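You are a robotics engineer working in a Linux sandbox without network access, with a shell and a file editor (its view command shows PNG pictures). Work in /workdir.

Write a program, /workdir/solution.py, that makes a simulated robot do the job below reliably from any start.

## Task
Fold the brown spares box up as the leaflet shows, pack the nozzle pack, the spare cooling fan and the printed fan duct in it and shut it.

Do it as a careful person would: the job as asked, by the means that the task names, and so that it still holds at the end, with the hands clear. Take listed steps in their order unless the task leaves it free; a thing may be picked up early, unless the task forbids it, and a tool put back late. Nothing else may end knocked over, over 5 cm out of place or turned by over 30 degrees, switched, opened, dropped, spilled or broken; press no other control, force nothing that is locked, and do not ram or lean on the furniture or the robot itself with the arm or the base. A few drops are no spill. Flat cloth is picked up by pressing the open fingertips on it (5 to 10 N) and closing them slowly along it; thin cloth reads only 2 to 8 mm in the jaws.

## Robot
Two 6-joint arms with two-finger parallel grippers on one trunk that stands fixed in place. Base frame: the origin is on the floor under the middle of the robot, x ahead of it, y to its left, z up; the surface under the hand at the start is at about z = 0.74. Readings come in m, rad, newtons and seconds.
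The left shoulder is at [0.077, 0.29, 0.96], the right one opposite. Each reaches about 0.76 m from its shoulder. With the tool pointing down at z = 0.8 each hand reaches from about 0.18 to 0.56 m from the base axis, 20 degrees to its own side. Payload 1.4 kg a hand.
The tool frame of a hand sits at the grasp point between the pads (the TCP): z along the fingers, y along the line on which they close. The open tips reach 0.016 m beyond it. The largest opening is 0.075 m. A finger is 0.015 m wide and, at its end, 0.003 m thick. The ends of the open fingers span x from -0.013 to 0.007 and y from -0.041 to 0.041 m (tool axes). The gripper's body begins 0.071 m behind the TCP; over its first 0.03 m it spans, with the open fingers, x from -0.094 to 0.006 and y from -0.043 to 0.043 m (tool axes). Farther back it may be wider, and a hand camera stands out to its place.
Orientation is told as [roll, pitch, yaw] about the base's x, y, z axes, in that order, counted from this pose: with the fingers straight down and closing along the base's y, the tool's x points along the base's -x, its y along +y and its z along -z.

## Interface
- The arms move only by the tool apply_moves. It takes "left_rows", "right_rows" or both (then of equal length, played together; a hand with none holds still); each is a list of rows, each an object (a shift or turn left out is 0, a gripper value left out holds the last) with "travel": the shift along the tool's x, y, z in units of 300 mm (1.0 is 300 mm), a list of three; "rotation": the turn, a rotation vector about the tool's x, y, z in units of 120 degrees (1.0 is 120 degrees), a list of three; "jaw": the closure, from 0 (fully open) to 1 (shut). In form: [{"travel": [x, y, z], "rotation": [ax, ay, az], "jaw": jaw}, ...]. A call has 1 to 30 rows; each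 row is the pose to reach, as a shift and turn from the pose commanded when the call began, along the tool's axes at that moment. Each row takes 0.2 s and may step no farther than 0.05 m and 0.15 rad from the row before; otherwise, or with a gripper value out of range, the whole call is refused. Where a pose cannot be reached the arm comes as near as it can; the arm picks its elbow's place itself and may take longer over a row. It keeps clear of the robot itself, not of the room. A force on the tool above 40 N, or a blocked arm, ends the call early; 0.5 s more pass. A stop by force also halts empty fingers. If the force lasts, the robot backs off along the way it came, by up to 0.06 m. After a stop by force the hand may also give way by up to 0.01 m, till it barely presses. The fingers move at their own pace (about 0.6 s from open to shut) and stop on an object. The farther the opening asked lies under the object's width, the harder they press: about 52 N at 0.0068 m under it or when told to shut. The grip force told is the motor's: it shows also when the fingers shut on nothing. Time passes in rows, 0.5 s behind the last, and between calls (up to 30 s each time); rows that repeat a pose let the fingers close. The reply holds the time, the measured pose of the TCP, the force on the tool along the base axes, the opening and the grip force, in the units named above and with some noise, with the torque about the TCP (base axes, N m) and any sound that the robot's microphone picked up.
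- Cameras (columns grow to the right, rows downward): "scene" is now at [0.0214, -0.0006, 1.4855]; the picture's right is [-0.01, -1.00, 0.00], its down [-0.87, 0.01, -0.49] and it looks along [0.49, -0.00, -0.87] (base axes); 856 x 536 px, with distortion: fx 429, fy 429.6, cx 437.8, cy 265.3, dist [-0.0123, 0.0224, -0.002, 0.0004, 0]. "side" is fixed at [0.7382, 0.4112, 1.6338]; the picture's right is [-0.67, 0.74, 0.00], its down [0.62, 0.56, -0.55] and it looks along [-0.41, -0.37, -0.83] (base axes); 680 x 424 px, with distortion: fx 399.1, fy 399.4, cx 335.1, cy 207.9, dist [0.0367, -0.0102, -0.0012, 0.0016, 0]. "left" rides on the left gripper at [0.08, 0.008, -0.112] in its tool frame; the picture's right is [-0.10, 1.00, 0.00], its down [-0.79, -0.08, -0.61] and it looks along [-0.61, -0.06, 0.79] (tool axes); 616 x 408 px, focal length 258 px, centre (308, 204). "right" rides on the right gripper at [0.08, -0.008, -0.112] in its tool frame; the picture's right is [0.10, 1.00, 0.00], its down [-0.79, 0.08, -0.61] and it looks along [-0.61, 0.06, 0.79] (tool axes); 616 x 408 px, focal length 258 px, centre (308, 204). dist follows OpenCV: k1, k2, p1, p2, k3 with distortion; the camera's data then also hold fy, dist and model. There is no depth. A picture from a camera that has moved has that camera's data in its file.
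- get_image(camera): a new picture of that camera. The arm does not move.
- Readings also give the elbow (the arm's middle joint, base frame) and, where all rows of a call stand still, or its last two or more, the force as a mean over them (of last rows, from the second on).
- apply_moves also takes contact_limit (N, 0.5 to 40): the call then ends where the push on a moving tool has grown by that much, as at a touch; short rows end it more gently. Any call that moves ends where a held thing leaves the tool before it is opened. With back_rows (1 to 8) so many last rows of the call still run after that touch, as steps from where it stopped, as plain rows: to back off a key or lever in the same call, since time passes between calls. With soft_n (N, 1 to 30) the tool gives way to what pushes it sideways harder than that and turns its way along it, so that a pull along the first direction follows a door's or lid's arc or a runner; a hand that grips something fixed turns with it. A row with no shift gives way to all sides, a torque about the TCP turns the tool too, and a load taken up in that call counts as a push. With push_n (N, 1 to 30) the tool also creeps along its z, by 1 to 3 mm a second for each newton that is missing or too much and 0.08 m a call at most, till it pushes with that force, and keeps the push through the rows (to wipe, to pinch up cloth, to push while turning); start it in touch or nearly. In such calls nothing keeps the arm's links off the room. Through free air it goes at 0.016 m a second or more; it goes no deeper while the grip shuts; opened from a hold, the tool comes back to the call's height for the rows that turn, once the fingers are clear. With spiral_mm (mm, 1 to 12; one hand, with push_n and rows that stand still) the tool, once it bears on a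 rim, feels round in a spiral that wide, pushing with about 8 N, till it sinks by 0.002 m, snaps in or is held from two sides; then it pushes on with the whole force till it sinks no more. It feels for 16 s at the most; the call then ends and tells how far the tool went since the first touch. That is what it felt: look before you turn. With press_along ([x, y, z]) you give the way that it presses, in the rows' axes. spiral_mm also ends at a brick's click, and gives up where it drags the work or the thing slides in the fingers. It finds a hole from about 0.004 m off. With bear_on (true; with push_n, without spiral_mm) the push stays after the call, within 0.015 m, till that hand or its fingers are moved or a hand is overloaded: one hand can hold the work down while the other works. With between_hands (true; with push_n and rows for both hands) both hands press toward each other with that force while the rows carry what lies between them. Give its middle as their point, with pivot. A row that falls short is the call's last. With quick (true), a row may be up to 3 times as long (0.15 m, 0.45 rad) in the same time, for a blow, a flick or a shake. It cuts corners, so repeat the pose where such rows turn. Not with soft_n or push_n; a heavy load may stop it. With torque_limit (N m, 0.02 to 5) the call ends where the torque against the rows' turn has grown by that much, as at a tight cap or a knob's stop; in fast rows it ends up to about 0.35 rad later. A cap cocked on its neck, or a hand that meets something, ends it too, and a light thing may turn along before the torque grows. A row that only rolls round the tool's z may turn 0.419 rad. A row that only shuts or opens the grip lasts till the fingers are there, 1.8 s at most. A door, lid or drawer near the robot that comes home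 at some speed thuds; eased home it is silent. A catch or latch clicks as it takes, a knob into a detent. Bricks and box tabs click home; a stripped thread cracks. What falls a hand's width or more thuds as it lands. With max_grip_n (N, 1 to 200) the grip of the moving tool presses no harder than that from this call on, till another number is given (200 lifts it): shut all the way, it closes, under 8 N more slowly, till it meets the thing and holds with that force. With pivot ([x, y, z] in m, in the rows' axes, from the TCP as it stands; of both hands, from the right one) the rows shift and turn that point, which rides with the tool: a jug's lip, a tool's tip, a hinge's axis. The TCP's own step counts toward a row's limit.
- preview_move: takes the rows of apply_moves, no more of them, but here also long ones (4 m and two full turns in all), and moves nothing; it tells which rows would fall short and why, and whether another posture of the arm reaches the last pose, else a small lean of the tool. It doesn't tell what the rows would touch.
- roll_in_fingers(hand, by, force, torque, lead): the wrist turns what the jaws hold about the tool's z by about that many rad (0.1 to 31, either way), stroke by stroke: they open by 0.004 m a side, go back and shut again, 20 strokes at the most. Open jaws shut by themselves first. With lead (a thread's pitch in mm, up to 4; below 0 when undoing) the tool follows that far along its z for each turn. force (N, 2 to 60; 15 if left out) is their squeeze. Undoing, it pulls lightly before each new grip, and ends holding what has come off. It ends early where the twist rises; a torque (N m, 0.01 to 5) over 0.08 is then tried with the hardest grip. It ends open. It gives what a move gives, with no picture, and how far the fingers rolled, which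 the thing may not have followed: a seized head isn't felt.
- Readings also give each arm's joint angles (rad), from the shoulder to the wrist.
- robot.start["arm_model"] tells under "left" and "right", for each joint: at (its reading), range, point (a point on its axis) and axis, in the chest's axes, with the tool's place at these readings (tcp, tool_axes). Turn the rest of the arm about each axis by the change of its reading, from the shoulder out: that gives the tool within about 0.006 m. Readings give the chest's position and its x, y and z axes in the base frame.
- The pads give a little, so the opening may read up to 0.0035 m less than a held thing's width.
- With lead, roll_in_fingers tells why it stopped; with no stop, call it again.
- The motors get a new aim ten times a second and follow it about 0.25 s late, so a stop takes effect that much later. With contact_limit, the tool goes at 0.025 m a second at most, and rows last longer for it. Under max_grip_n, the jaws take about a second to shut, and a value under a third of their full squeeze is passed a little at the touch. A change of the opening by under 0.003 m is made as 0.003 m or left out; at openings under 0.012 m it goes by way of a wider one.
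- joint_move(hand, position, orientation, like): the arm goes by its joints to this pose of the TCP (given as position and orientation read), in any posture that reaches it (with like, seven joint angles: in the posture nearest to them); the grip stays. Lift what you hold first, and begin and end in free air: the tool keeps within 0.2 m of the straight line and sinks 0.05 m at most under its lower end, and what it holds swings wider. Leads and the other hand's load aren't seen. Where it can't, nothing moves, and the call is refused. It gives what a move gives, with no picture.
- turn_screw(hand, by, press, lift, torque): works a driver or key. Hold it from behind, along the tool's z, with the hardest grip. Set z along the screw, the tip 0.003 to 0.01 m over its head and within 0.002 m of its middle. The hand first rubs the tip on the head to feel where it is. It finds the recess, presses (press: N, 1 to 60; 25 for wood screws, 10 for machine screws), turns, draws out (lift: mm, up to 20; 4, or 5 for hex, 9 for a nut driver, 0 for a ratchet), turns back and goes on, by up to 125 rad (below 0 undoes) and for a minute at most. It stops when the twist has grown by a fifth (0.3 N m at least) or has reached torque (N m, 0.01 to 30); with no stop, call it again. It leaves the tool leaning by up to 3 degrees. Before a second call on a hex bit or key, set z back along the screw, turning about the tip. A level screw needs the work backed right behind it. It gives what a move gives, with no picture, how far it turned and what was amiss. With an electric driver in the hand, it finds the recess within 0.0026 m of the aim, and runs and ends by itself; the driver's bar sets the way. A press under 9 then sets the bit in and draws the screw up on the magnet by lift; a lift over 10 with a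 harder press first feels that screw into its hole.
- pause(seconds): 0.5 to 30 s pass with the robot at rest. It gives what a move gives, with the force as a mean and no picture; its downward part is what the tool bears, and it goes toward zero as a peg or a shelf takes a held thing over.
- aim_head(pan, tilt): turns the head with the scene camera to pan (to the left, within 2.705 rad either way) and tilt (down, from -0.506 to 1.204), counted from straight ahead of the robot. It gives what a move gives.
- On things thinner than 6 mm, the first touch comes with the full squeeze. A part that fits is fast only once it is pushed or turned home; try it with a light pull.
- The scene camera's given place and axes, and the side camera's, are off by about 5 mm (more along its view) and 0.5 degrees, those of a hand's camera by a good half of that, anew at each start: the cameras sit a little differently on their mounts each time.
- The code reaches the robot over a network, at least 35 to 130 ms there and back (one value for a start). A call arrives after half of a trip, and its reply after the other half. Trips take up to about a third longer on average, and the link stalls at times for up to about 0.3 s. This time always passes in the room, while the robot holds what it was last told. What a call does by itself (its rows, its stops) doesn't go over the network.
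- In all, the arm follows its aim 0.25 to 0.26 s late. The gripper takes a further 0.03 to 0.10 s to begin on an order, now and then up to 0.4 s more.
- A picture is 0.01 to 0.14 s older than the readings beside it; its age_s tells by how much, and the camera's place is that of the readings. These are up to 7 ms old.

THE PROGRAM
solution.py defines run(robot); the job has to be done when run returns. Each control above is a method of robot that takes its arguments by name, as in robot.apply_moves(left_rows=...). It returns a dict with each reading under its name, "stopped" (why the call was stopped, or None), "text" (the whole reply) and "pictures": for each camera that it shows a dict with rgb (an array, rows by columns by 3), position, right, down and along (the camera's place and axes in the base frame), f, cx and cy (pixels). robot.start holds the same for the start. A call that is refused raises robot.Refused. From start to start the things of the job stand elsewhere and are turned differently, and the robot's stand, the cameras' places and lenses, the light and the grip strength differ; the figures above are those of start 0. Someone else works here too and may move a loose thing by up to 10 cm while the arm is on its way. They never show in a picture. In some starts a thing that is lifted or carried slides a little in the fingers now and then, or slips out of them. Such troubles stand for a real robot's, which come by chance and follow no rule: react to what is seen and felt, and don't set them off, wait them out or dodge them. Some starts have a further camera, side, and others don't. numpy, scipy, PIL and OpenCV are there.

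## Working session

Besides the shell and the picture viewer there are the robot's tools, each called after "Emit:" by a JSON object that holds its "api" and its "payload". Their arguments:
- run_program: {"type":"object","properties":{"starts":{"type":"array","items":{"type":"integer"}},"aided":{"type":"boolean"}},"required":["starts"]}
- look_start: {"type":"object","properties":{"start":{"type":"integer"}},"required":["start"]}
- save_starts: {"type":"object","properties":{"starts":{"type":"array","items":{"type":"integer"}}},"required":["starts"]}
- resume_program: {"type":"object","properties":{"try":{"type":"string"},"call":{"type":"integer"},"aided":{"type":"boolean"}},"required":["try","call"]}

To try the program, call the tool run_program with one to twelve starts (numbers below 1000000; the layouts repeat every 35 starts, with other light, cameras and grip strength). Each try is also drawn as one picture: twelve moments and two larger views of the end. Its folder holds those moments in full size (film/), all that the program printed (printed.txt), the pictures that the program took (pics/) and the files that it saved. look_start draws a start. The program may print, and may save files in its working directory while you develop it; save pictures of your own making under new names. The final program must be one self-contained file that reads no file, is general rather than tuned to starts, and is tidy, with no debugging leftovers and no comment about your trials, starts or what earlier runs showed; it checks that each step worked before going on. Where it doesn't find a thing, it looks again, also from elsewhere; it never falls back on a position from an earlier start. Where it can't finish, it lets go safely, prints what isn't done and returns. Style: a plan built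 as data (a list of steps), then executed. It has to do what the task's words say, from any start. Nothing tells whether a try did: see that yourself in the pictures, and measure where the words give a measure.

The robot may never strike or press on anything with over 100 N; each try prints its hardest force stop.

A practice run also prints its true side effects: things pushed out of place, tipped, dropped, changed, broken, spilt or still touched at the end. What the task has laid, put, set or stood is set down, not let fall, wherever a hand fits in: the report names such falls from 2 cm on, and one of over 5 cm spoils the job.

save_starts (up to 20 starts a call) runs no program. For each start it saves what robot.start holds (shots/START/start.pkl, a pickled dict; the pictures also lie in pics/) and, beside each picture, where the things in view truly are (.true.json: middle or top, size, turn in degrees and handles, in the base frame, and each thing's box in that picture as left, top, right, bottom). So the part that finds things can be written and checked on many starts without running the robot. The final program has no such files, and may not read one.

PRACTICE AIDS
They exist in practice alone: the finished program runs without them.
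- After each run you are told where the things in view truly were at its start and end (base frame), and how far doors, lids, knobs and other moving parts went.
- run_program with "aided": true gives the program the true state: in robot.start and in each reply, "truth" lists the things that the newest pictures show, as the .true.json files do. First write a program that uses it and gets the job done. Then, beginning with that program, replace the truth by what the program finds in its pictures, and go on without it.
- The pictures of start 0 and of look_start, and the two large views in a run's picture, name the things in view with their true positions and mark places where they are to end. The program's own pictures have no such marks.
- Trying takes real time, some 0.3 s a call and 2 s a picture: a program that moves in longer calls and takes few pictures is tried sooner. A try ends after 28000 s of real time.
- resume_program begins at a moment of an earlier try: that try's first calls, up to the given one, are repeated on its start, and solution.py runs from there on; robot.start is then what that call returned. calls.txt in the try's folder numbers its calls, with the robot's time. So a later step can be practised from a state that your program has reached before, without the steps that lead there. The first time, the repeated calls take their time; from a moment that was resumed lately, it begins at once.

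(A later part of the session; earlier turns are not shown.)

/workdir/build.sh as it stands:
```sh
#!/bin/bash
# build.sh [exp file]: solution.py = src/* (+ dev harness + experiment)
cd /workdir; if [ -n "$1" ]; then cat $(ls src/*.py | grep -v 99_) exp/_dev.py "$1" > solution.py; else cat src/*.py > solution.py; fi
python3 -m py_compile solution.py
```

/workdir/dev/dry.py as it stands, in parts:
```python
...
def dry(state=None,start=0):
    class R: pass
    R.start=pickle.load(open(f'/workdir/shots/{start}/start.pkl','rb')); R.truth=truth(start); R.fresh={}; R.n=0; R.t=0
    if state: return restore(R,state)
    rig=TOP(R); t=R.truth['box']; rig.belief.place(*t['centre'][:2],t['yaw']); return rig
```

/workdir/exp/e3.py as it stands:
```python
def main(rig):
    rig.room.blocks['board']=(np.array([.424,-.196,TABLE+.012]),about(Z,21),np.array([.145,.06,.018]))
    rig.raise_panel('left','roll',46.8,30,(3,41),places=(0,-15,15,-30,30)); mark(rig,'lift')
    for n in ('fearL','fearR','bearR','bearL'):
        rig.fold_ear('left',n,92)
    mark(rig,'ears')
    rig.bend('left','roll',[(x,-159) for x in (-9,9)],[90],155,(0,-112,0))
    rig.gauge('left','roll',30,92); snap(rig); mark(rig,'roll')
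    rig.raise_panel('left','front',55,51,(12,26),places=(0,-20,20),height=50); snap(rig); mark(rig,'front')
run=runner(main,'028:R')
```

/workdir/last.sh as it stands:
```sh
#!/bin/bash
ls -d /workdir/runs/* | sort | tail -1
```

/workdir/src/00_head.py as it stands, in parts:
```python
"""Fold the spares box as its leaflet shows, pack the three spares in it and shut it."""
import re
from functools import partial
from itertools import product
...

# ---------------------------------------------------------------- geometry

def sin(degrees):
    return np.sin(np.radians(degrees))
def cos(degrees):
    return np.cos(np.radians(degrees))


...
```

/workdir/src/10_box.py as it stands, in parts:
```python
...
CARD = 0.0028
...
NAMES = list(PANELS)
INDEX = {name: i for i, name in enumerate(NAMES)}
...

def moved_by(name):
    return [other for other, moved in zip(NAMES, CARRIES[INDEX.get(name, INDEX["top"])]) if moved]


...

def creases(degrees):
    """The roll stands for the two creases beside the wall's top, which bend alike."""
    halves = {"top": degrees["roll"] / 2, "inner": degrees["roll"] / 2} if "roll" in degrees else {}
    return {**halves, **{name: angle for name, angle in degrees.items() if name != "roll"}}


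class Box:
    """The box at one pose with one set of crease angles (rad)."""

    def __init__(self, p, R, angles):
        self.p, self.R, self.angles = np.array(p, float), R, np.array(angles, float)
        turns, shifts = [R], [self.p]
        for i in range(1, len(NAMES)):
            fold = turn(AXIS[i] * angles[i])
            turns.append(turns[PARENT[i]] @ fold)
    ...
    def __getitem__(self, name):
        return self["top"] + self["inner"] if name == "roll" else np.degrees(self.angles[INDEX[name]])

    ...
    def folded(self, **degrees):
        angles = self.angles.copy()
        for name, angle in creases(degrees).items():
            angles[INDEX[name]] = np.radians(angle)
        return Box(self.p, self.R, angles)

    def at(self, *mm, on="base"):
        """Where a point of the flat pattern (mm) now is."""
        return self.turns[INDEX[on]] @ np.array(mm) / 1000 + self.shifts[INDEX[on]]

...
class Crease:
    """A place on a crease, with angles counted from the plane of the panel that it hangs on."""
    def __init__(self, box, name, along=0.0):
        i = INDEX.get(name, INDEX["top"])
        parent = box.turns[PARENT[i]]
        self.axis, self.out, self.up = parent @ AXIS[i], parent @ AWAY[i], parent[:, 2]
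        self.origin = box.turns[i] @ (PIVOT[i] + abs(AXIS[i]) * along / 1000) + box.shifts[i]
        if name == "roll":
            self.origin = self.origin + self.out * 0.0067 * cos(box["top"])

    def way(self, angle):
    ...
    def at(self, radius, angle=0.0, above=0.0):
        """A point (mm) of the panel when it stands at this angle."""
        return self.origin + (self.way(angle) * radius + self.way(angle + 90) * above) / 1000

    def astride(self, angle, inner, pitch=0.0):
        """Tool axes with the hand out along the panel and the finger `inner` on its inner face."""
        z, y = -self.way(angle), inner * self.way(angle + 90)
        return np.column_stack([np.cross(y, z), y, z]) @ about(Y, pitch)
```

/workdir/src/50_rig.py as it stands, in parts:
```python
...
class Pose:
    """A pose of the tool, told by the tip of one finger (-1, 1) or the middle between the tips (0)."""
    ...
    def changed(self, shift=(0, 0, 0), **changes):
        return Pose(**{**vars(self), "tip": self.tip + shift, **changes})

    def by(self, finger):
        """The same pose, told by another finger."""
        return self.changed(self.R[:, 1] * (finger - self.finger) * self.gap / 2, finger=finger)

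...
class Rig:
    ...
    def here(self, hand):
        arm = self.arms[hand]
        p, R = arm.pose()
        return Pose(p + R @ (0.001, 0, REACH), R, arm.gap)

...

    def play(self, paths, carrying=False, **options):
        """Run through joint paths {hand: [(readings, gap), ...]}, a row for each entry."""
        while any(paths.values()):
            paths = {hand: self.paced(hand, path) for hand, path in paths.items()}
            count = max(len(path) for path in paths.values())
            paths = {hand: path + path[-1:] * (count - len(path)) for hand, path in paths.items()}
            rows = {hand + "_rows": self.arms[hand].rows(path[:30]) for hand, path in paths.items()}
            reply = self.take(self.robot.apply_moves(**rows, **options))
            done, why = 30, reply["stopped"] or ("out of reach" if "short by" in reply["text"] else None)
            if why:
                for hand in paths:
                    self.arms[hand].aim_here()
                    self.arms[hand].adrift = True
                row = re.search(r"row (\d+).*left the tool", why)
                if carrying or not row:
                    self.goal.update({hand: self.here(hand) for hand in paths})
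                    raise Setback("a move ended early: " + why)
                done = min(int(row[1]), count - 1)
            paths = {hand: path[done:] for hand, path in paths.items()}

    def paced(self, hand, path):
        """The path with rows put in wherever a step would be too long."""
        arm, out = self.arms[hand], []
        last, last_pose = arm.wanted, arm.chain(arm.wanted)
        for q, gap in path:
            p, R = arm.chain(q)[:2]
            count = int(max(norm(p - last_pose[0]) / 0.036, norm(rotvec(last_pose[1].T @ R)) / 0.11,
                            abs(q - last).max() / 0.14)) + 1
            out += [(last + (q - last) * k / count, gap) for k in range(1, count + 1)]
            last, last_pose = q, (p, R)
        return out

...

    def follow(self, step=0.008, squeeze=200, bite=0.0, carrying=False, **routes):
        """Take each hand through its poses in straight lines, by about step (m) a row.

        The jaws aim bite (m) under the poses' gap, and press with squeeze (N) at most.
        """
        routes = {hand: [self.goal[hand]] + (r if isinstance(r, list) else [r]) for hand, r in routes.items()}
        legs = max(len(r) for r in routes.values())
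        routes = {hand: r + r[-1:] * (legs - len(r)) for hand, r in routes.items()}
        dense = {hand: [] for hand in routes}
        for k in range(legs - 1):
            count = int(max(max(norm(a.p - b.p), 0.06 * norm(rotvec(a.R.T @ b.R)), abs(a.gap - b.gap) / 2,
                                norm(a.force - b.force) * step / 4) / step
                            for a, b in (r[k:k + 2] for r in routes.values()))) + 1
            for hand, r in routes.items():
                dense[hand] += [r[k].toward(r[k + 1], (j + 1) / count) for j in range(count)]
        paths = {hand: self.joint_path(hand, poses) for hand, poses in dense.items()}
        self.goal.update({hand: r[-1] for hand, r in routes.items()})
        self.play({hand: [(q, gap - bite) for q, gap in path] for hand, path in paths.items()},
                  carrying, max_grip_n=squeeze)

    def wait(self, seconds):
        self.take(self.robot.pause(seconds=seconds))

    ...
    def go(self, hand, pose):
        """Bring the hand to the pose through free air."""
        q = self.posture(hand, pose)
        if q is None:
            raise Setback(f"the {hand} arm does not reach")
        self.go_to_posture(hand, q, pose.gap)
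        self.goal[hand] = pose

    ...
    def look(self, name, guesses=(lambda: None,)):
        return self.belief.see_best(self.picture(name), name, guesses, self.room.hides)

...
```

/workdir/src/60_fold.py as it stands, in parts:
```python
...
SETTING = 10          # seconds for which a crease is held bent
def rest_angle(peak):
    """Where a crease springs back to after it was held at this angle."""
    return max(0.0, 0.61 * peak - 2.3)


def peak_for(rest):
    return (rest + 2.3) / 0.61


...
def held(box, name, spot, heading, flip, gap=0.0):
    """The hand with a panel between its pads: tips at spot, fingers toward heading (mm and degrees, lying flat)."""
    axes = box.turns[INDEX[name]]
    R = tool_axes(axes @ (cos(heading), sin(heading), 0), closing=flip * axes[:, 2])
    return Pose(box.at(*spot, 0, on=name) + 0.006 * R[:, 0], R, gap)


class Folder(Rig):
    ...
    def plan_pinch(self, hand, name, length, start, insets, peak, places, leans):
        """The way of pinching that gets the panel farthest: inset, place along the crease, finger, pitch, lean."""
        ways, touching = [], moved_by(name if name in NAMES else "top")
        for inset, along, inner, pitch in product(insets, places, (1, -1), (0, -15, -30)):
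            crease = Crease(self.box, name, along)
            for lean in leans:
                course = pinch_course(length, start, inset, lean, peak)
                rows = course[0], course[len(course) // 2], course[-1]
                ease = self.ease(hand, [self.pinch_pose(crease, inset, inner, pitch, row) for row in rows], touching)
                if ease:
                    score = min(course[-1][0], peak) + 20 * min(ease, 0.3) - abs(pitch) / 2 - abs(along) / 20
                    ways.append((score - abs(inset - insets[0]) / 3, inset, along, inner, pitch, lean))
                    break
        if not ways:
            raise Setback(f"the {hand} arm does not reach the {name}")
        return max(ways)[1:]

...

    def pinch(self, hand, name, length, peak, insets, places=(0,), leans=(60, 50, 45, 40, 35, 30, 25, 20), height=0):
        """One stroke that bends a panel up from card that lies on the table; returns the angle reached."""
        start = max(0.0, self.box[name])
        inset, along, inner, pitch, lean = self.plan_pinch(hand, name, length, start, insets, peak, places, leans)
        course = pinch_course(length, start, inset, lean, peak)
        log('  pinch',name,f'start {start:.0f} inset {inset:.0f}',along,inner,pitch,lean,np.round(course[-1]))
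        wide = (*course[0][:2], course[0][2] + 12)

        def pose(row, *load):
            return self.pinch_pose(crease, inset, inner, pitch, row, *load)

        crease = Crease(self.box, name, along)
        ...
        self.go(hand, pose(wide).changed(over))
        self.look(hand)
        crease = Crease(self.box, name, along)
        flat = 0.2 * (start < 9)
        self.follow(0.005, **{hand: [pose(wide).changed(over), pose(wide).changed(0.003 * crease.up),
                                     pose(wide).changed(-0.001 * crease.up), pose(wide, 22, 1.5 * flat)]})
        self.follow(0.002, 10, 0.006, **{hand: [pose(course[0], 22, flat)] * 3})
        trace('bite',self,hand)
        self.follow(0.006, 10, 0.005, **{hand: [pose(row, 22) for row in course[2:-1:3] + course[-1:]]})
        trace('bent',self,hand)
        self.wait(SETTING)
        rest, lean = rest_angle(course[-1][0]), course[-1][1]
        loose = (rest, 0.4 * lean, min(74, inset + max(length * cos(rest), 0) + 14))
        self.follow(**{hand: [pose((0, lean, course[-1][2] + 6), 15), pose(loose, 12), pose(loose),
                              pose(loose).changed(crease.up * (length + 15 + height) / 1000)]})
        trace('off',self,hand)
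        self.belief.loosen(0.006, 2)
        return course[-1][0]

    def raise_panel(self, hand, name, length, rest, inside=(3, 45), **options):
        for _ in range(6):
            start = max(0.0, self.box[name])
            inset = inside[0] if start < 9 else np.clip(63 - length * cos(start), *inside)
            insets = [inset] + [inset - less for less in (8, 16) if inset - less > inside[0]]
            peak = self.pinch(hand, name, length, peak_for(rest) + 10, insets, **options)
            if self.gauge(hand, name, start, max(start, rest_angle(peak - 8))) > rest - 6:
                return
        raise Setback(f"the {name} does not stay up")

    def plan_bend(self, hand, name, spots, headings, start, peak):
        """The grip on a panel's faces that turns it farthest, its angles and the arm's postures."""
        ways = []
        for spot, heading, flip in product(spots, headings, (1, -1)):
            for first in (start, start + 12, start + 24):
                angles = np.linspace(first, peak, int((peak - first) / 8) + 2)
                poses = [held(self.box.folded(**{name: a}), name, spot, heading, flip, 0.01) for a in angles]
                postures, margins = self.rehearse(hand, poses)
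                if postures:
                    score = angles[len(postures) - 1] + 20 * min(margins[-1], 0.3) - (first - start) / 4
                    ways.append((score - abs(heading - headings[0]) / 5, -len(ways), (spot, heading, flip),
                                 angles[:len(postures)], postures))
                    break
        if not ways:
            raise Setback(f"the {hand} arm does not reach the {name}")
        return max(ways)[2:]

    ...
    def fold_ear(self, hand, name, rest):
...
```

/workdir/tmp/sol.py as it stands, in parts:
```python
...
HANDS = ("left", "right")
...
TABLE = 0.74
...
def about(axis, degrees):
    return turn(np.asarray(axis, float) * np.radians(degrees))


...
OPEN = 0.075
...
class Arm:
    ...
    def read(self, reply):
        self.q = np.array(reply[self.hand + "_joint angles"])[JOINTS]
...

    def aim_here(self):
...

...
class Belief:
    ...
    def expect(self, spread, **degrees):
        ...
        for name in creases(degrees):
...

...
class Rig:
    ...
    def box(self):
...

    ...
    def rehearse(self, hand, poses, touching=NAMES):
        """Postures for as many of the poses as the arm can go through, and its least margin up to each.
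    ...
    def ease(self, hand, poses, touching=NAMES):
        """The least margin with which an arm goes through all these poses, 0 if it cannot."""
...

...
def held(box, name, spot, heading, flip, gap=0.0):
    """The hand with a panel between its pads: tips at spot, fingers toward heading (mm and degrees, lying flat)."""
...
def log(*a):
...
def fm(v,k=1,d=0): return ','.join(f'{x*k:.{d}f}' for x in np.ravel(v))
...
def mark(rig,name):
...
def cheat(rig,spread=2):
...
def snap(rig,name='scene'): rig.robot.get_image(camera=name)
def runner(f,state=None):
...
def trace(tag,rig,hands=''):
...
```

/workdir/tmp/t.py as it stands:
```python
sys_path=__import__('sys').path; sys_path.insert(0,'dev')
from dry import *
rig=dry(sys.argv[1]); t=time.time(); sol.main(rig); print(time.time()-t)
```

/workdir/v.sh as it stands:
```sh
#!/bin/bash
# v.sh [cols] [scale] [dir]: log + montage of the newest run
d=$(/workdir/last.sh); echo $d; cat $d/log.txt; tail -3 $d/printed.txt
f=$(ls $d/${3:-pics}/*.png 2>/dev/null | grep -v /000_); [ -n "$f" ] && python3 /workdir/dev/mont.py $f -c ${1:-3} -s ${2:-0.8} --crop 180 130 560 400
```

```bash
cd /workdir && python3 - <<'E'
p='src/60_fold.py'; s=open(p).read()
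s=s.replace('''    axes = box.turns[INDEX[name]]
''','''    name = "inner" if name == "roll" else name
    axes = box.turns[INDEX[name]]
''')
s=s.replace('moved_by(name if name in NAMES else "top")','moved_by(name)')
s=s.replace("rows = course[0], course[len(course) // 2], course[-1]","rows = course[:-1:8] + course[-1:]")
s=s.replace("postures, margins = self.rehearse(hand, poses)\n                if postures:","postures, margins = self.rehearse(hand, poses, moved_by(name))\n                if postures:")
s=s.replace("name, spot, heading, flip, 0.01) for a in angles]","name, spot, heading, flip, CARD) for a in angles]")
open(p,'w').write(s)
E
./build.sh exp/e3.py; python3 tmp/t.py 028:R
```

```text
  pinch roll start 0 inset 3 -15 1 0 60 [64. 58. 47.]
  bend fearL -117,-106,0,1 [  0. 155.]
  bend fearR 117,-106,180,1 [ -0. 155.]
  bend bearR 117,106,180,-1 [  0. 155.]
  bend bearL -117,106,0,-1 [ -0. 155.]Traceback (most recent call last):
  File "/workdir/tmp/t.py", line 3, in <module>
    rig=dry(sys.argv[1]); t=time.time(); sol.main(rig); print(time.time()-t)
                                         ~~~~~~~~^^^^^
  File "/workdir/tmp/sol.py", line 1286, in main
    rig.bend('left','roll',[(x,-159) for x in (-9,9)],[90],155,(0,-112,0))
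    ~~~~~~~~^^^^^^^^^^^^^^^^^^^^^^^^^^^^^^^^^^^^^^^^^^^^^^^^^^^^^^^^^^^^^^
  File "/workdir/tmp/sol.py", line 1133, in bend
    grip, angles, postures = self.plan_bend(hand, name, spots, headings, self.box[name], peak)
                             ~~~~~~~~~~~~~~^^^^^^^^^^^^^^^^^^^^^^^^^^^^^^^^^^^^^^^^^^^^^^^^^^^
  File "/workdir/tmp/sol.py", line 1125, in plan_bend
    raise Setback(f"the {hand} arm does not reach the {name}")
sol.Setback: the left arm does not reach the roll
```

```bash
cd /workdir && cat > tmp/t2.py <<'E'
sys_path=__import__('sys').path; sys_path.insert(0,'dev')
from dry import *
for s in (0,2,9,12,13,16,19,30,32):
  rig=dry(start=s); rig.belief.expect(1,sideL=86,sideR=86,fearL=90,fearR=90,bearL=90,bearR=90,roll=30)
  print(s,fm(rig.box.p[:2],1,2),round(rig.box.yaw))
  for hand in HANDS:
   for heading in (90,60,120):
    o=''
    for flip in (1,-1):
      for a in range(30,160,10):
        o+=str(min(9,int(10*rig.ease(hand,[held(rig.box.folded(roll=a),'roll',(0,-159),heading,flip,CARD)])))).replace('0','.')
      o+='  '
    print('   ',hand[0],heading,o,end='')
   print()
E
python3 tmp/t2.py
```

```text
0 0.39,0.13 -5
    l 90 .....35677865  .............      l 60 ..25678987653  .............      l 120 .............  .............  
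    r 90 67987652.....  .............      r 60 1567898651...  .............      r 120 14421........  .............  
2 0.51,0.16 13
    l 90 ........34565  .............      l 60 .....35678886  .............      l 120 .............  .............  
    r 90 .............  .............      r 60 66665542.....  .............      r 120 .............  .............  
9 0.52,0.25 9
    l 90 .......234554  .............      l 60 ...3467788997  .............      l 120 .............  .............  
    r 90 .............  .............      r 60 66543........  .............      r 120 .............  .............  
12 0.45,0.29 16
    l 90 .....24567764  .............      l 60 ..35678998765  .............      l 120 .............  .............  
    r 90 .............  .............      r 60 665431.......  .............      r 120 .............  .............  
13 0.39,0.24 -25
    l 90 .246778887653  .............      l 60 4567665555654  .............      l 120 .............  .............  
    r 90 4677752......  2444443......      r 60 .555553......  ..26653......      r 120 157642.......  211111.......  
16 0.44,0.34 22
    l 90 ....135677764  .............      l 60 .146789987665  .............      l 120 .............  .............  
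    r 90 .............  .............      r 60 4331.........  .............      r 120 .............  .............  
19 0.53,0.06 38
    l 90 .........2466  .........1122      l 60 ........25676  ........23332      l 120 ............1  .............  
    r 90 .............  .............      r 60 .....13344444  .............      r 120 .............  .............  
30 0.41,0.06 -8
    l 90 ......2456775  .............      l 60 ...2467899874  .............      l 120 .............  .............  
    r 90 579887641....  .............      r 60 14457898641..  .............      r 120 13332........  .............  
32 0.42,0.04 -4
    l 90 .......345675  .............      l 60 ....146789975  .............      l 120 .............  .............  
    r 90 568877641....  .............      r 60 35567898763..  .............      r 120 ..1..........  .............  
```

```bash
cd /workdir && python3 - <<'E'
p='src/60_fold.py'; s=open(p).read()
s=s.replace("def raise_panel(self, hand, name, length, rest, inside=(3, 45), **options):","def raise_panel(self, hand, name, length, rest, inside=(3, 45), beyond=10, **options):")
s=s.replace("peak_for(rest) + 10,","peak_for(rest) + beyond,").replace("rest_angle(peak - 8)","rest_angle(peak - 0.8 * beyond)")
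open(p,'w').write(s)
E
cat > exp/e3.py <<'E'
def main(rig):
    rig.room.blocks['board']=(np.array([.424,-.196,TABLE+.012]),about(Z,21),np.array([.145,.06,.018]))
    rig.raise_panel('left','roll',46.8,52,(3,41),0,places=(0,-15,15,-30,30)); mark(rig,'lift')
    for n in ('fearL','fearR','bearR','bearL'):
        rig.fold_ear('left',n,92)
    mark(rig,'ears')
    rig.raise_panel('left','roll',46.8,92,(3,47),places=(-15,15,-10,10,-20,20),leans=(30,25,20)); snap(rig); mark(rig,'roll')
    rig.raise_panel('left','front',55,51,(12,26),places=(0,-20,20),height=50); snap(rig); mark(rig,'front')
run=runner(main,'028:R')
E
./build.sh exp/e3.py; python3 tmp/t.py 028:R
```

```text
  pinch roll start 0 inset 3 -15 1 0 60 [64. 58. 47.]
  pinch roll start 37 inset 25 0 1 0 60 [91. 31. 46.]
  bend fearL -117,-106,0,1 [  0. 155.]
  bend fearR 117,-106,180,1 [ -0. 155.]
  bend bearR 117,106,180,-1 [  0. 155.]
  bend bearL -117,106,0,-1 [ -0. 155.]
  pinch roll start 53 inset 35 -10 1 -15 30 [153.  30.  19.]
  pinch front start 0 inset 12 -20 1 0 60 [72. 59. 59.]
  pinch front start 37 inset 19 0 1 0 60 [99. 43. 45.]
5.420478582382202
```

Emit:
{"api": "resume_program", "payload": {"try": "028_start0", "call": 75, "aided": true}}

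```text
start 0: the program ran to its end; ended at 555 s after 106 calls; force stops 0; side effects: none; picture: runs/033_start0/film.png
truly, at the start (base frame, m): brown spares box middle [0.389, 0.134, 0.741], turned -5.0 degrees; nozzle pack middle [0.34, -0.228, 0.758], turned 111.0 degrees; brown spares box inside top [0.389, 0.136, 0.743], turned -5.0 degrees; spare cooling fan middle [0.499, -0.167, 0.759], turned 111.0 degrees; printed fan duct middle [0.42, -0.198, 0.759], turned 111.0 degrees; spares order board middle [0.424, -0.196, 0.744], turned 111.0 degrees; brown spares box left side middle [0.278, 0.144, 0.741], turned to -0.0 degrees (shut 90.0, open 0.0); brown spares box left front ear middle [0.27, 0.049, 0.741], turned to -0.0 degrees (shut 90.0, open 0.0); brown spares box left back ear middle [0.286, 0.237, 0.741], turned to 0.0 degrees (shut 90.0, open 0.0); brown spares box front wall middle [0.381, 0.041, 0.741], turned to -0.0 degrees (shut 90.0, open 0.0); brown spares box back wall middle [0.397, 0.228, 0.741], turned to -0.0 degrees (shut 90.0, open 0.0); brown spares box inner wall middle [0.376, -0.014, 0.741], turned to 0.0 degrees (shut 90.0, open 0.0); brown spares box wall top middle [0.379, 0.013, 0.741], turned to -0.0 degrees (shut 90.0, open 0.0); brown spares box left lid wing middle [0.305, 0.327, 0.741], turned to 0.0 degrees (shut 90.0, open 0.0); brown spares box right side middle [0.5, 0.125, 0.741], turned to -0.0 degrees (shut 90.0, open 0.0); brown spares box lid middle [0.404, 0.316, 0.741], turned to -0.0 degrees (shut 90.0, open 0.0)
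truly, at the end (base frame, m): brown spares box middle [0.381, 0.143, 0.742], turned -5.0 degrees; nozzle pack middle [0.34, -0.228, 0.758], turned 111.0 degrees; brown spares box inside top [0.381, 0.144, 0.743], turned -5.0 degrees; spare cooling fan middle [0.499, -0.167, 0.759], turned 111.0 degrees; printed fan duct middle [0.42, -0.198, 0.759], turned 111.0 degrees; brown spares box inner wall middle [0.374, 0.055, 0.801], turned to 84.6 degrees (shut 90.0, open 0.0); brown spares box wall top middle [0.372, 0.04, 0.782], turned to 1.4 degrees (shut 90.0, open 0.0); brown spares box left front ear middle [0.312, 0.084, 0.772], turned to 92.6 degrees (shut 90.0, open 0.0); brown spares box front wall middle [0.374, 0.058, 0.76], turned to 49.9 degrees (shut 90.0, open 0.0); brown spares box right front ear middle [0.434, 0.072, 0.768], turned to 89.3 degrees (shut 90.0, open 0.0); brown spares box left side middle [0.289, 0.15, 0.765], turned to 76.0 degrees (shut 90.0, open 0.0); brown spares box right side middle [0.469, 0.136, 0.766], turned to 85.8 degrees (shut 90.0, open 0.0); brown spares box left back ear middle [0.321, 0.213, 0.772], turned to 90.9 degrees (shut 90.0, open 0.0); brown spares box right back ear middle [0.447, 0.203, 0.768], turned to 90.7 degrees (shut 90.0, open 0.0); brown spares box back wall middle [0.388, 0.236, 0.742], turned to 0.0 degrees (shut 90.0, open 0.0); brown spares box lid middle [0.395, 0.324, 0.742], turned to -0.0 degrees (shut 90.0, open 0.0)
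truly, parts that move: brown spares box left side turns from 90 (shut) to 0 (open) degrees: -0 at the start, -0 to 89.6 on the way, 76 at the end; brown spares box left front ear turns from 90 (shut) to 0 (open) degrees: -0 at the start, -0 to 154.9 on the way, 92.6 at the end; brown spares box left back ear turns from 90 (shut) to 0 (open) degrees: 0 at the start, -0.2 to 153.5 on the way, 90.9 at the end; brown spares box front wall turns from 90 (shut) to 0 (open) degrees: -0 at the start, -0.1 to 87.6 on the way, 49.9 at the end; brown spares box back wall turns from 90 (shut) to 0 (open) degrees: -0 at the start, -0.4 to 0.2 on the way, 0 at the end; brown spares box inner wall turns from 90 (shut) to 0 (open) degrees: 0 at the start, 0 to 146.3 on the way, 84.6 at the end; brown spares box wall top turns from 90 (shut) to 0 (open) degrees: -0 at the start, -1.5 to 8 on the way, 1.4 at the end; brown spares box left lid wing turns from 90 (shut) to 0 (open) degrees: 0 at the start, 0 to 0 on the way, 0 at the end
```

```bash
cd /workdir && ./v.sh 3 .7 ov | grep -v "bent l.*ear.=\| grip l\| back l"
```

```text
/workdir/runs/033_start0
  pinch roll start 0 inset 3 -15 1 0 60 [64. 58. 47.]
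    look 77 left 114/125 0.2,2.5,0.5 
 79 bite l:-17,-124,3 e -2,-2,1 dR 0,-0,0 F 2,-2,23 g49/12 | box 2,-1,1 y-1 t0 sideL=83 sideR=85 bearR=-2
    >> 80 stopped in row 17 (left hand): the held thing left the tool; the commanded pose is now the measured one
 81 bent l:-23,-126,4 e -8,-5,2 dR 1,1,-1 F -0,-2,27 g40/0 | box 2,1,1 y-1 t0 inner=25
 83 off l:-15,-120,49 e 0,2,-14 dR 4,-0,1 F 0,0,-1 g53/0 | box 3,2,1 y0 t0 inner=23
    look 84 left 95/98 -1.8,0.2,0.7 top=7/-0 inner=14/23
  pinch roll start 21 inset 19 -15 1 0 60 [89. 48. 48.]
    look 87 left 121/142 -0.2,-1.9,-0.1 top=7/-0 inner=15/23
 89 bite l:-17,-104,2 e -2,1,1 dR 1,-0,-0 F -1,2,21 g63/14 | box 1,2,1 y-1 t0 
 90 bent l:-18,-110,5 e -3,-5,4 dR -0,0,-1 F 1,-1,23 g42/0 | box 1,2,1 y-1 t0 inner=89 top=8
 92 off l:-16,-106,63 e -1,-1,0 dR -0,0,-0 F 0,0,-1 g62/0 | box 1,2,1 y-1 t0 inner=51 top=1
    look 93 left 143/153 0.7,0.9,0.6 top=16/1 inner=37/51
== mark lift call 93 t=282
  bend fearL -117,-106,0,1 [  0. 155.]
    look 95 left 182/217 -0.8,-2.5,0.1 top=11/1 inner=41/51
104 off l:-55,-65,67 e -1,-0,0 dR -0,0,-0 F 1,1,-3 g24/0 | box -4,6,1 y4 t0 sideL=84
    look 105 left 250/317 -0.5,0.2,0.4 fearL=83/88 top=13/1 inner=39/51
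  bend fearL -117,-106,0,1 [ 83. 155.]
    look 107 left 239/300 -1.3,-0.4,-0.0 fearL=83/88 top=15/1 inner=38/51
116 off l:-54,-65,67 e 1,-0,0 dR -0,0,-0 F -0,0,-2 g24/0 | box 1,-0,1 y-0 t0 sideL=84
    look 117 left 275/331 -1.7,0.8,0.1 fearL=87/92 top=16/1 inner=36/51
  bend fearR 117,-106,180,1 [ 12. 155.]
    look 119 left 299/356 -1.1,1.1,1.8 fearL=88/92 top=14/1 inner=38/51
128 off l:42,-65,67 e -1,-1,-0 dR 0,-0,-0 F 2,-1,-1 g24/0 | box 4,8,1 y-4 t0 sideR=86
    look 129 left 200/237 3.7,-2.4,-1.3 fearL=88/91 top=14/1 inner=38/51
  bend bearR 117,106,180,-1 [ -0. 155.]
    look 131 left 210/256 -1.5,-2.6,0.8 
140 off l:43,66,66 e 0,2,-1 dR -0,0,0 F 5,-1,-2 g24/0 | box 2,-0,1 y1 t0 sideR=86
    look 141 left 224/276 0.8,-1.1,-0.2 fearL=88/91
  bend bearL -117,106,0,-1 [ -0. 155.]
    look 143 left 168/193 -0.3,1.6,0.8 fearL=88/91
152 off l:-53,63,67 e 2,-1,-0 dR 0,-0,-0 F 0,-0,-1 g24/0 | box -2,-1,1 y-1 t0 sideL=84
    look 153 left 348/458 0.7,1.2,-0.2 fearL=88/91 top=14/1
== mark ears call 153 t=465
  pinch roll start 52 inset 34 -20 1 0 30 [152.  30.  19.]
    look 155 left 197/258 0.2,0.2,0.4 fearL=88/91 top=13/1 inner=39/51
157 bite l:-24,-91,3 e -4,-0,1 dR 1,0,-0 F -3,2,23 g60/1 | box 1,2,1 y0 t0 
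158 bent l:-24,-96,4 e -4,-6,3 dR -1,1,-0 F -2,-1,24 g17/10 | box 1,1,1 y0 t0 inner=146 top=8
160 off l:-21,-94,63 e -1,-3,0 dR -1,0,-0 F -0,0,-3 g48/0 | box 1,1,1 y0 t0 inner=87 top=2
    look 161 left 216/304 1.5,2.3,-0.2 fearL=88/91 top=37/2 inner=53/87
== mark roll call 162 t=495
  pinch front start 0 inset 12 -20 1 0 60 [72. 59. 59.]
    look 164 left 286/412 -0.1,-1.5,0.5 fearL=88/91 top=34/2 inner=56/87
166 bite l:-24,-59,3 e -4,-2,1 dR 0,0,-0 F -1,-0,22 g66/13 | box 2,1,-0 y0 t0 inner=91
    >> 167 stopped in row 13 (left hand): the held thing left the tool; the commanded pose is now the measured one
170 off l:-20,-57,107 e -0,-0,-14 dR 4,-2,-0 F -1,0,-3 g66/0 | box 3,5,1 y0 t0 inner=70 top=-2 front=19
    look 171 left 202/341 -3.5,-0.6,-1.8 sideL=82/76 fearL=88/83 front=-6/19 top=34/-2 inner=55/70
  pinch front start 0 inset 12 -20 1 0 60 [72. 59. 59.]
    look 174 left 252/425 0.8,-4.2,2.0 sideL=82/76 fearL=88/83 front=-6/19 top=35/-2 inner=54/70
176 bite l:-22,-60,4 e -2,-3,2 dR -0,0,-0 F 0,-1,22 g66/13 | box 2,-2,-0 y-1 t0 inner=83
179 off l:-21,-60,123 e -1,-3,1 dR -1,0,-0 F 4,-1,-1 g67/0 | box 2,-1,1 y-1 t0 inner=85 front=50
    look 180 left 190/255 0.8,4.0,-1.6 sideL=82/76 fearL=88/93 front=46/50 top=33/1 inner=57/85
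== mark front call 181 t=555
```

```bash
cd /workdir
python3 - <<'E'
p='src/10_box.py'; s=open(p).read()
a=s.index("def creases(degrees)"); b=s.index("class Box:"); s=s[:a]+s[b:]
s=s.replace('''self["top"] + self["inner"] if name == "roll" else ''','').replace("creases(degrees).items()","degrees.items()")
s=s.replace('INDEX.get(name, INDEX["top"])','INDEX[name]')
s=s.replace('''        if name == "roll":
            self.origin = self.origin + self.out * 0.0067 * cos(box["top"])
''','')
open(p,'w').write(s)
p='src/40_belief.py'; s=open(p).read()
s=s.replace("creases(degrees)","degrees"); open(p,'w').write(s)
p='src/00_head.py'; s=open(p).read()
s=s.replace('''

# ---------------------------------------------------------------- geometry''','''

class Slipped(Setback):
    """What the fingers held has left them."""


# ---------------------------------------------------------------- geometry''')
s=s.replace("import re\n","")
open(p,'w').write(s)
p='src/50_rig.py'; s=open(p).read()
a=s.index("            done, why = 30"); b=s.index("    def paced(")
s=s[:a]+'''            why = reply["stopped"] or ("out of reach" if "short by" in reply["text"] else None)
            if why:
                for hand in paths:
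                    self.arms[hand].aim_here()
                    self.arms[hand].adrift = True
                    self.goal[hand] = self.here(hand)
                raise (Slipped if "left the tool" in why else Setback)("a move ended early: " + why)
            paths = {hand: path[30:] for hand, path in paths.items()}

'''+s[b:]
s=s.replace("def play(self, paths, carrying=False, **options):","def play(self, paths, **options):").replace("bite=0.0, carrying=False, **routes","bite=0.0, **routes")
s=s.replace('''for hand, path in paths.items()},
                  carrying, max_grip_n=squeeze)''','''for hand, path in paths.items()}, max_grip_n=squeeze)''')
open(p,'w').write(s)
p='src/60_fold.py'; s=open(p).read()
s=s.replace('''    name = "inner" if name == "roll" else name
''','')
a=s.index("        self.follow(0.006, 10, 0.005"); b=s.index("        trace('off'")
s=s[:a]+'''        rest, lean = rest_angle(course[-1][0]), course[-1][1]
        loose = (rest, 0.4 * lean, min(74, inset + max(length * cos(rest), 0) + 14))
        away = pose(loose).changed(crease.up * (length + 15 + height) / 1000)
        try:
            self.follow(0.006, 10, 0.005, **{hand: [pose(row, 22) for row in course[2:-1:3] + course[-1:]]})
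            trace('bent',self,hand)
            self.wait(SETTING)
            self.follow(**{hand: [pose((0, lean, course[-1][2] + 6), 15), pose(loose, 12), pose(loose), away]})
        except Slipped:
            self.follow(**{hand: [self.goal[hand].by(inner).changed(0.004 * crease.up, gap=OPEN), away.changed(0.01 * Z, gap=OPEN)]})
'''+s[b:]
s=s.replace("leans=(60, 50, 45, 40, 35, 30, 25, 20), height=0):","steepest=60, height=0):")
s=s.replace('''        inset, along, inner, pitch, lean = self.plan_pinch(''','''        leans = [lean for lean in (60, 50, 45, 40, 35, 30, 25, 20) if lean <= min(steepest, 45 if start < 9 else 60)]
        inset, along, inner, pitch, lean = self.plan_pinch(''')
s=s.rstrip()+'''

    def tuck_roll(self, hand):
        """Press the inner wall down over the ears, which draws the front wall up, then squeeze the two together."""
        # inner fingertip (y, z in mm), gap (mm), push inward and downward (N)
        edge = self.box.R.T @ (self.box.at(0, -163, -1.4, on="inner") - self.box.p) * 1000
        course = [(edge[1], edge[2] + 22, 66, 0, 0), (edge[1], edge[2], 66, 0, 0), (edge[1] + 10, 55, 66, 1.5, 5),
                  (-52, 46, 66, 2, 8), (-43, 36, 66, 1, 8), (-41, 27, 60, 0, 6), (-43, 20, 36, 0, 3),
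                  (-52, 14, 22, 0, 0), (-60, 14, 9, 0, 0)]

        def poses(inner, pitch, lean):
            R = Crease(self.box, "front").astride(90 + lean, inner, pitch)
            return [Pose(self.box.at(0, y, z) + 0.012 * R[:, 0], R, gap / 1000, inner, self.box.R @ (0, inward, -down))
                    for y, z, gap, inward, down in course]

        ease, _, way = max((self.ease(hand, poses(*way)) and min(self.ease(hand, poses(*way)), 0.3) + way[1] / 100 - abs(way[2]) / 50, k, way)
                           for k, way in enumerate(product((1, -1), (0, -15, -30), (0, 5))))
        log('  tuck',way,ease)
        self.go(hand, poses(*way)[0])
        self.look(hand)
        stroke = poses(*way)
        for pose in stroke[1:]:
            self.follow(0.004, bite=0.009 * (pose.gap < 0.03), **{hand: pose})
            trace('tuck',self,hand)
        self.wait(3)
        trace('held',self,hand)
        free = stroke[-1].by(0).changed(gap=0.035)
        self.follow(**{hand: [free, free, free.changed(0.07 * Z)]})
        trace('off',self,hand)


'''
open(p,'w').write(s)
p='dev/dry.py'; s=open(p).read(); s=s.replace("carrying=False,",""); open(p,'w').write(s)
E
cat > exp/e4.py <<'E'
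def main(rig):
    cheat(rig); rig.belief.expect(2,top=1,inner=85,front=50,sideL=76,fearL=92)
    rig.tuck_roll('left'); cheat(rig); rig.look('left'); snap(rig); mark(rig,'tuck')
run=runner(main,'033:front')
E
./build.sh exp/e4.py; python3 tmp/t.py 033:front
```

```text
  tuck (1, 0, 0) 0.3
0.16577363014221191
```

Emit:
{"api": "resume_program", "payload": {"try": "033_start0", "call": 181, "aided": true}}

```text
start 0: the program ran to its end; ended at 575 s after 14 calls; force stops 0; side effects: none; picture: runs/034_start0/film.png
truly, at the start (base frame, m): brown spares box middle [0.389, 0.134, 0.741], turned -5.0 degrees; nozzle pack middle [0.34, -0.228, 0.758], turned 111.0 degrees; brown spares box inside top [0.389, 0.136, 0.743], turned -5.0 degrees; spare cooling fan middle [0.499, -0.167, 0.759], turned 111.0 degrees; printed fan duct middle [0.42, -0.198, 0.759], turned 111.0 degrees; spares order board middle [0.424, -0.196, 0.744], turned 111.0 degrees; brown spares box left side middle [0.278, 0.144, 0.741], turned to -0.0 degrees (shut 90.0, open 0.0); brown spares box left front ear middle [0.27, 0.049, 0.741], turned to -0.0 degrees (shut 90.0, open 0.0); brown spares box left back ear middle [0.286, 0.237, 0.741], turned to 0.0 degrees (shut 90.0, open 0.0); brown spares box front wall middle [0.381, 0.041, 0.741], turned to -0.0 degrees (shut 90.0, open 0.0); brown spares box back wall middle [0.397, 0.228, 0.741], turned to -0.0 degrees (shut 90.0, open 0.0); brown spares box inner wall middle [0.376, -0.014, 0.741], turned to 0.0 degrees (shut 90.0, open 0.0); brown spares box wall top middle [0.379, 0.013, 0.741], turned to -0.0 degrees (shut 90.0, open 0.0); brown spares box left lid wing middle [0.305, 0.327, 0.741],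 turned to 0.0 degrees (shut 90.0, open 0.0); brown spares box right side middle [0.5, 0.125, 0.741], turned to -0.0 degrees (shut 90.0, open 0.0); brown spares box lid middle [0.404, 0.316, 0.741], turned to -0.0 degrees (shut 90.0, open 0.0)
truly, at the end (base frame, m): brown spares box middle [0.385, 0.207, 0.742], turned -5.0 degrees; nozzle pack middle [0.34, -0.228, 0.758], turned 111.0 degrees; brown spares box inside top [0.385, 0.209, 0.743], turned -5.0 degrees; spare cooling fan middle [0.499, -0.167, 0.759], turned 111.0 degrees; printed fan duct middle [0.42, -0.198, 0.759], turned 111.0 degrees; brown spares box inner wall middle [0.377, 0.113, 0.798], turned to 87.4 degrees (shut 90.0, open 0.0); brown spares box wall top middle [0.375, 0.1, 0.777], turned to 1.2 degrees (shut 90.0, open 0.0); brown spares box front wall middle [0.377, 0.12, 0.758], turned to 42.6 degrees (shut 90.0, open 0.0); brown spares box left front ear middle [0.319, 0.148, 0.769], turned to 92.4 degrees (shut 90.0, open 0.0); brown spares box right front ear middle [0.438, 0.135, 0.768], turned to 87.3 degrees (shut 90.0, open 0.0); brown spares box left side middle [0.296, 0.215, 0.766], turned to 83.7 degrees (shut 90.0, open 0.0); brown spares box right side middle [0.473, 0.199, 0.766], turned to 85.9 degrees (shut 90.0, open 0.0); brown spares box left back ear middle [0.33, 0.278, 0.769], turned to 90.7 degrees (shut 90.0, open 0.0); brown spares box right back ear middle [0.452, 0.267, 0.768], turned to 90.5 degrees (shut 90.0, open 0.0); brown spares box back wall middle [0.394, 0.3, 0.742], turned to -0.0 degrees (shut 90.0, open 0.0); spares order board middle [0.424, -0.196, 0.744], turned 111.0 degrees
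truly, parts that move: brown spares box left side turns from 90 (shut) to 0 (open) degrees: -0 at the start, -0 to 92.1 on the way, 83.7 at the end; brown spares box left front ear turns from 90 (shut) to 0 (open) degrees: -0 at the start, -0 to 154.9 on the way, 92.4 at the end; brown spares box left back ear turns from 90 (shut) to 0 (open) degrees: 0 at the start, -0.2 to 153.5 on the way, 90.7 at the end; brown spares box front wall turns from 90 (shut) to 0 (open) degrees: -0 at the start, -0.1 to 87.6 on the way, 42.6 at the end; brown spares box back wall turns from 90 (shut) to 0 (open) degrees: -0 at the start, -1.9 to 0.2 on the way, -0 at the end; brown spares box inner wall turns from 90 (shut) to 0 (open) degrees: 0 at the start, 0 to 146.3 on the way, 87.4 at the end; brown spares box wall top turns from 90 (shut) to 0 (open) degrees: -0 at the start, -1.5 to 8 on the way, 1.2 at the end; brown spares box left lid wing turns from 90 (shut) to 0 (open) degrees: 0 at the start, 0 to 0 on the way, 0 at the end
```

```bash
cd /workdir && ./v.sh 3 .7
```

```text
/workdir/runs/034_start0
  tuck (1, 0, 0) 0.3
    look 183 left 194/208 1.0,-0.3,1.0 
184 tuck l:-13,-77,71 e -1,1,0 dR -0,0,-0 F -6,5,1 g67/0 | box 3,1,1 y-1 t0 inner=90 front=50 fearL=93 fearR=89 sideL=76 sideR=86 bearL=91 bearR=91
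185 tuck l:-12,-62,56 e -0,6,1 dR 2,0,-0 F -0,-0,6 g67/0 | box 3,1,-0 y-1 t0 top=3 inner=110 front=58 fearL=106 sideL=80
186 tuck l:-13,-53,50 e -1,-1,4 dR 0,-0,0 F -2,-1,12 g67/0 | box 3,1,-0 y-1 t0 inner=114 front=68 fearL=118 fearR=92 sideL=92 sideR=89
187 tuck l:-12,-52,50 e -0,-9,14 dR -1,-0,0 F 1,-3,16 g67/0 | box 3,1,-0 y-1 t0 
188 tuck l:-13,-53,51 e -1,-12,24 dR -2,0,0 F 1,-4,17 g60/0 | box 3,1,-0 y-1 t0 
189 tuck l:-13,-57,51 e -1,-14,31 dR -3,0,0 F -0,-3,16 g37/2 | box 3,-1,-0 y-1 t0 front=65 fearL=114 fearR=88
190 tuck l:-11,-72,51 e 1,-20,37 dR -4,-0,0 F -4,2,15 g13/0 | box 3,3,1 y-1 t0 front=61 fearL=109 sideL=90
191 tuck l:-10,-93,43 e 2,-33,29 dR -6,-1,-0 F -0,0,6 g0/39 | box 4,3,26 y0 t22 inner=116 front=53 fearL=102 sideL=88 back=-2
192 held l:-11,-76,24 e 1,-16,10 dR -2,-0,-0 F 1,-1,2 g0/40 | box 3,42,1 y-1 t0 inner=88 front=39 fearL=93 sideL=84 sideR=86 back=-0
193 off l:-14,-68,83 e -2,-4,-1 dR -1,0,0 F -2,1,-1 g35/0 | box 2,65,1 y-1 t0 top=1 front=43
    look 194 left 18/391 -0.5,0.6,1.1 
== mark tuck call 195 t=575
```

```bash
cd /workdir
python3 - <<'E'
p='src/60_fold.py'; s=open(p).read()
a=s.index("        edge = self.box.R.T @"); b=s.index("        def poses(inner, pitch, lean)")
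s=s[:a]+'''        edge = self.box.R.T @ (self.box.at(0, -150, -1.4, on="inner") - self.box.p) * 1000
        course = [(edge[1], edge[2] + 30, 66, 0, 0), (edge[1], edge[2], 66, 0, 0), (edge[1] + 7, 54, 66, 0.5, 2),
                  (-68, 54, 66, 1.5, 3), (-56, 54, 66, 2, 3), (-44, 52, 66, 2, 3), (-38, 43, 56, 1, 5), (-39, 34, 40, 0, 6),
                  (-44, 24, 28, 0, 5), (-52, 14, 20, 0, 0), (-60, 14, 9, 0, 0)]

'''+s[b:]
s=s.replace('''            trace('tuck',self,hand)
''','''            trace('tuck',self,hand)
            if self.here(hand).by(way[0]).tip[2] - pose.tip[2] > 0.016: break
''')
s=s.replace("free = stroke[-1].by(0).changed(gap=0.035)","free = self.here(hand).changed(gap=max(0.035, self.arms[hand].gap + 0.015))")
open(p,'w').write(s)
E
cat > exp/e4.py <<'E'
def main(rig):
    rig.belief.expect(1,top=2,inner=87)
    rig.raise_panel('left','front',55,51,(12,26),places=(0,-20,20),height=50); mark(rig,'front')
    rig.tuck_roll('left'); cheat(rig); rig.look('left'); snap(rig); mark(rig,'tuck')
run=runner(main,'033:roll')
E
./build.sh exp/e4.py; python3 tmp/t.py 033:roll
```

```text
  pinch front start 0 inset 12 0 1 0 45 [56. 45. 62.]
  pinch front start 27 inset 14 -20 1 0 60 [99. 58. 49.]
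  tuck (1, 0, 0) 0.3
0.9323687553405762
```

Emit:
{"api": "resume_program", "payload": {"try": "033_start0", "call": 162, "aided": true}}

```text
start 0: the program ran to its end; ended at 591 s after 40 calls; force stops 0; side effects: none; picture: runs/035_start0/film.png
truly, at the start (base frame, m): brown spares box middle [0.389, 0.134, 0.741], turned -5.0 degrees; nozzle pack middle [0.34, -0.228, 0.758], turned 111.0 degrees; brown spares box inside top [0.389, 0.136, 0.743], turned -5.0 degrees; spare cooling fan middle [0.499, -0.167, 0.759], turned 111.0 degrees; printed fan duct middle [0.42, -0.198, 0.759], turned 111.0 degrees; spares order board middle [0.424, -0.196, 0.744], turned 111.0 degrees; brown spares box left side middle [0.278, 0.144, 0.741], turned to -0.0 degrees (shut 90.0, open 0.0); brown spares box left front ear middle [0.27, 0.049, 0.741], turned to -0.0 degrees (shut 90.0, open 0.0); brown spares box left back ear middle [0.286, 0.237, 0.741], turned to 0.0 degrees (shut 90.0, open 0.0); brown spares box front wall middle [0.381, 0.041, 0.741], turned to -0.0 degrees (shut 90.0, open 0.0); brown spares box back wall middle [0.397, 0.228, 0.741], turned to -0.0 degrees (shut 90.0, open 0.0); brown spares box inner wall middle [0.376, -0.014, 0.741], turned to 0.0 degrees (shut 90.0, open 0.0); brown spares box wall top middle [0.379, 0.013, 0.741], turned to -0.0 degrees (shut 90.0, open 0.0); brown spares box left lid wing middle [0.305, 0.327, 0.741], turned to 0.0 degrees (shut 90.0, open 0.0); brown spares box right side middle [0.5, 0.125, 0.741], turned to -0.0 degrees (shut 90.0, open 0.0); brown spares box lid middle [0.404, 0.316, 0.741], turned to -0.0 degrees (shut 90.0, open 0.0)
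truly, at the end (base frame, m): brown spares box middle [0.383, 0.157, 0.742], turned -7.0 degrees; nozzle pack middle [0.34, -0.228, 0.758], turned 111.0 degrees; brown spares box inside top [0.384, 0.158, 0.743], turned -7.0 degrees; spare cooling fan middle [0.499, -0.167, 0.759], turned 111.0 degrees; printed fan duct middle [0.42, -0.198, 0.759], turned 111.0 degrees; brown spares box inner wall middle [0.375, 0.086, 0.793], turned to 86.6 degrees (shut 90.0, open 0.0); brown spares box wall top middle [0.372, 0.063, 0.787], turned to 29.0 degrees (shut 90.0, open 0.0); brown spares box front wall middle [0.373, 0.075, 0.763], turned to 58.7 degrees (shut 90.0, open 0.0); brown spares box left front ear middle [0.317, 0.097, 0.768], turned to 87.7 degrees (shut 90.0, open 0.0); brown spares box right front ear middle [0.434, 0.083, 0.768], turned to 87.8 degrees (shut 90.0, open 0.0); brown spares box left side middle [0.296, 0.167, 0.766], turned to 85.8 degrees (shut 90.0, open 0.0); brown spares box right side middle [0.471, 0.146, 0.766], turned to 86.1 degrees (shut 90.0, open 0.0); brown spares box left back ear middle [0.331, 0.229, 0.768], turned to 90.7 degrees (shut 90.0, open 0.0); brown spares box right back ear middle [0.452, 0.214, 0.768], turned to 90.5 degrees (shut 90.0, open 0.0); brown spares box back wall middle [0.395, 0.25, 0.742], turned to 0.2 degrees (shut 90.0, open 0.0); brown spares box lid middle [0.406, 0.338, 0.742], turned to -0.2 degrees (shut 90.0, open 0.0)
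truly, parts that move: brown spares box left side turns from 90 (shut) to 0 (open) degrees: -0 at the start, -0 to 89.6 on the way, 85.8 at the end; brown spares box left front ear turns from 90 (shut) to 0 (open) degrees: -0 at the start, -0 to 154.9 on the way, 87.7 at the end; brown spares box left back ear turns from 90 (shut) to 0 (open) degrees: 0 at the start, -0.2 to 153.5 on the way, 90.7 at the end; brown spares box front wall turns from 90 (shut) to 0 (open) degrees: -0 at the start, -0.1 to 100.2 on the way, 58.7 at the end; brown spares box back wall turns from 90 (shut) to 0 (open) degrees: -0 at the start, -1.1 to 0.2 on the way, 0.2 at the end; brown spares box inner wall turns from 90 (shut) to 0 (open) degrees: 0 at the start, 0 to 146.3 on the way, 86.6 at the end; brown spares box wall top turns from 90 (shut) to 0 (open) degrees: -0 at the start, -0.4 to 56.8 on the way, 29 at the end; brown spares box left lid wing turns from 90 (shut) to 0 (open) degrees: 0 at the start, 0 to 0 on the way, 0 at the end
```

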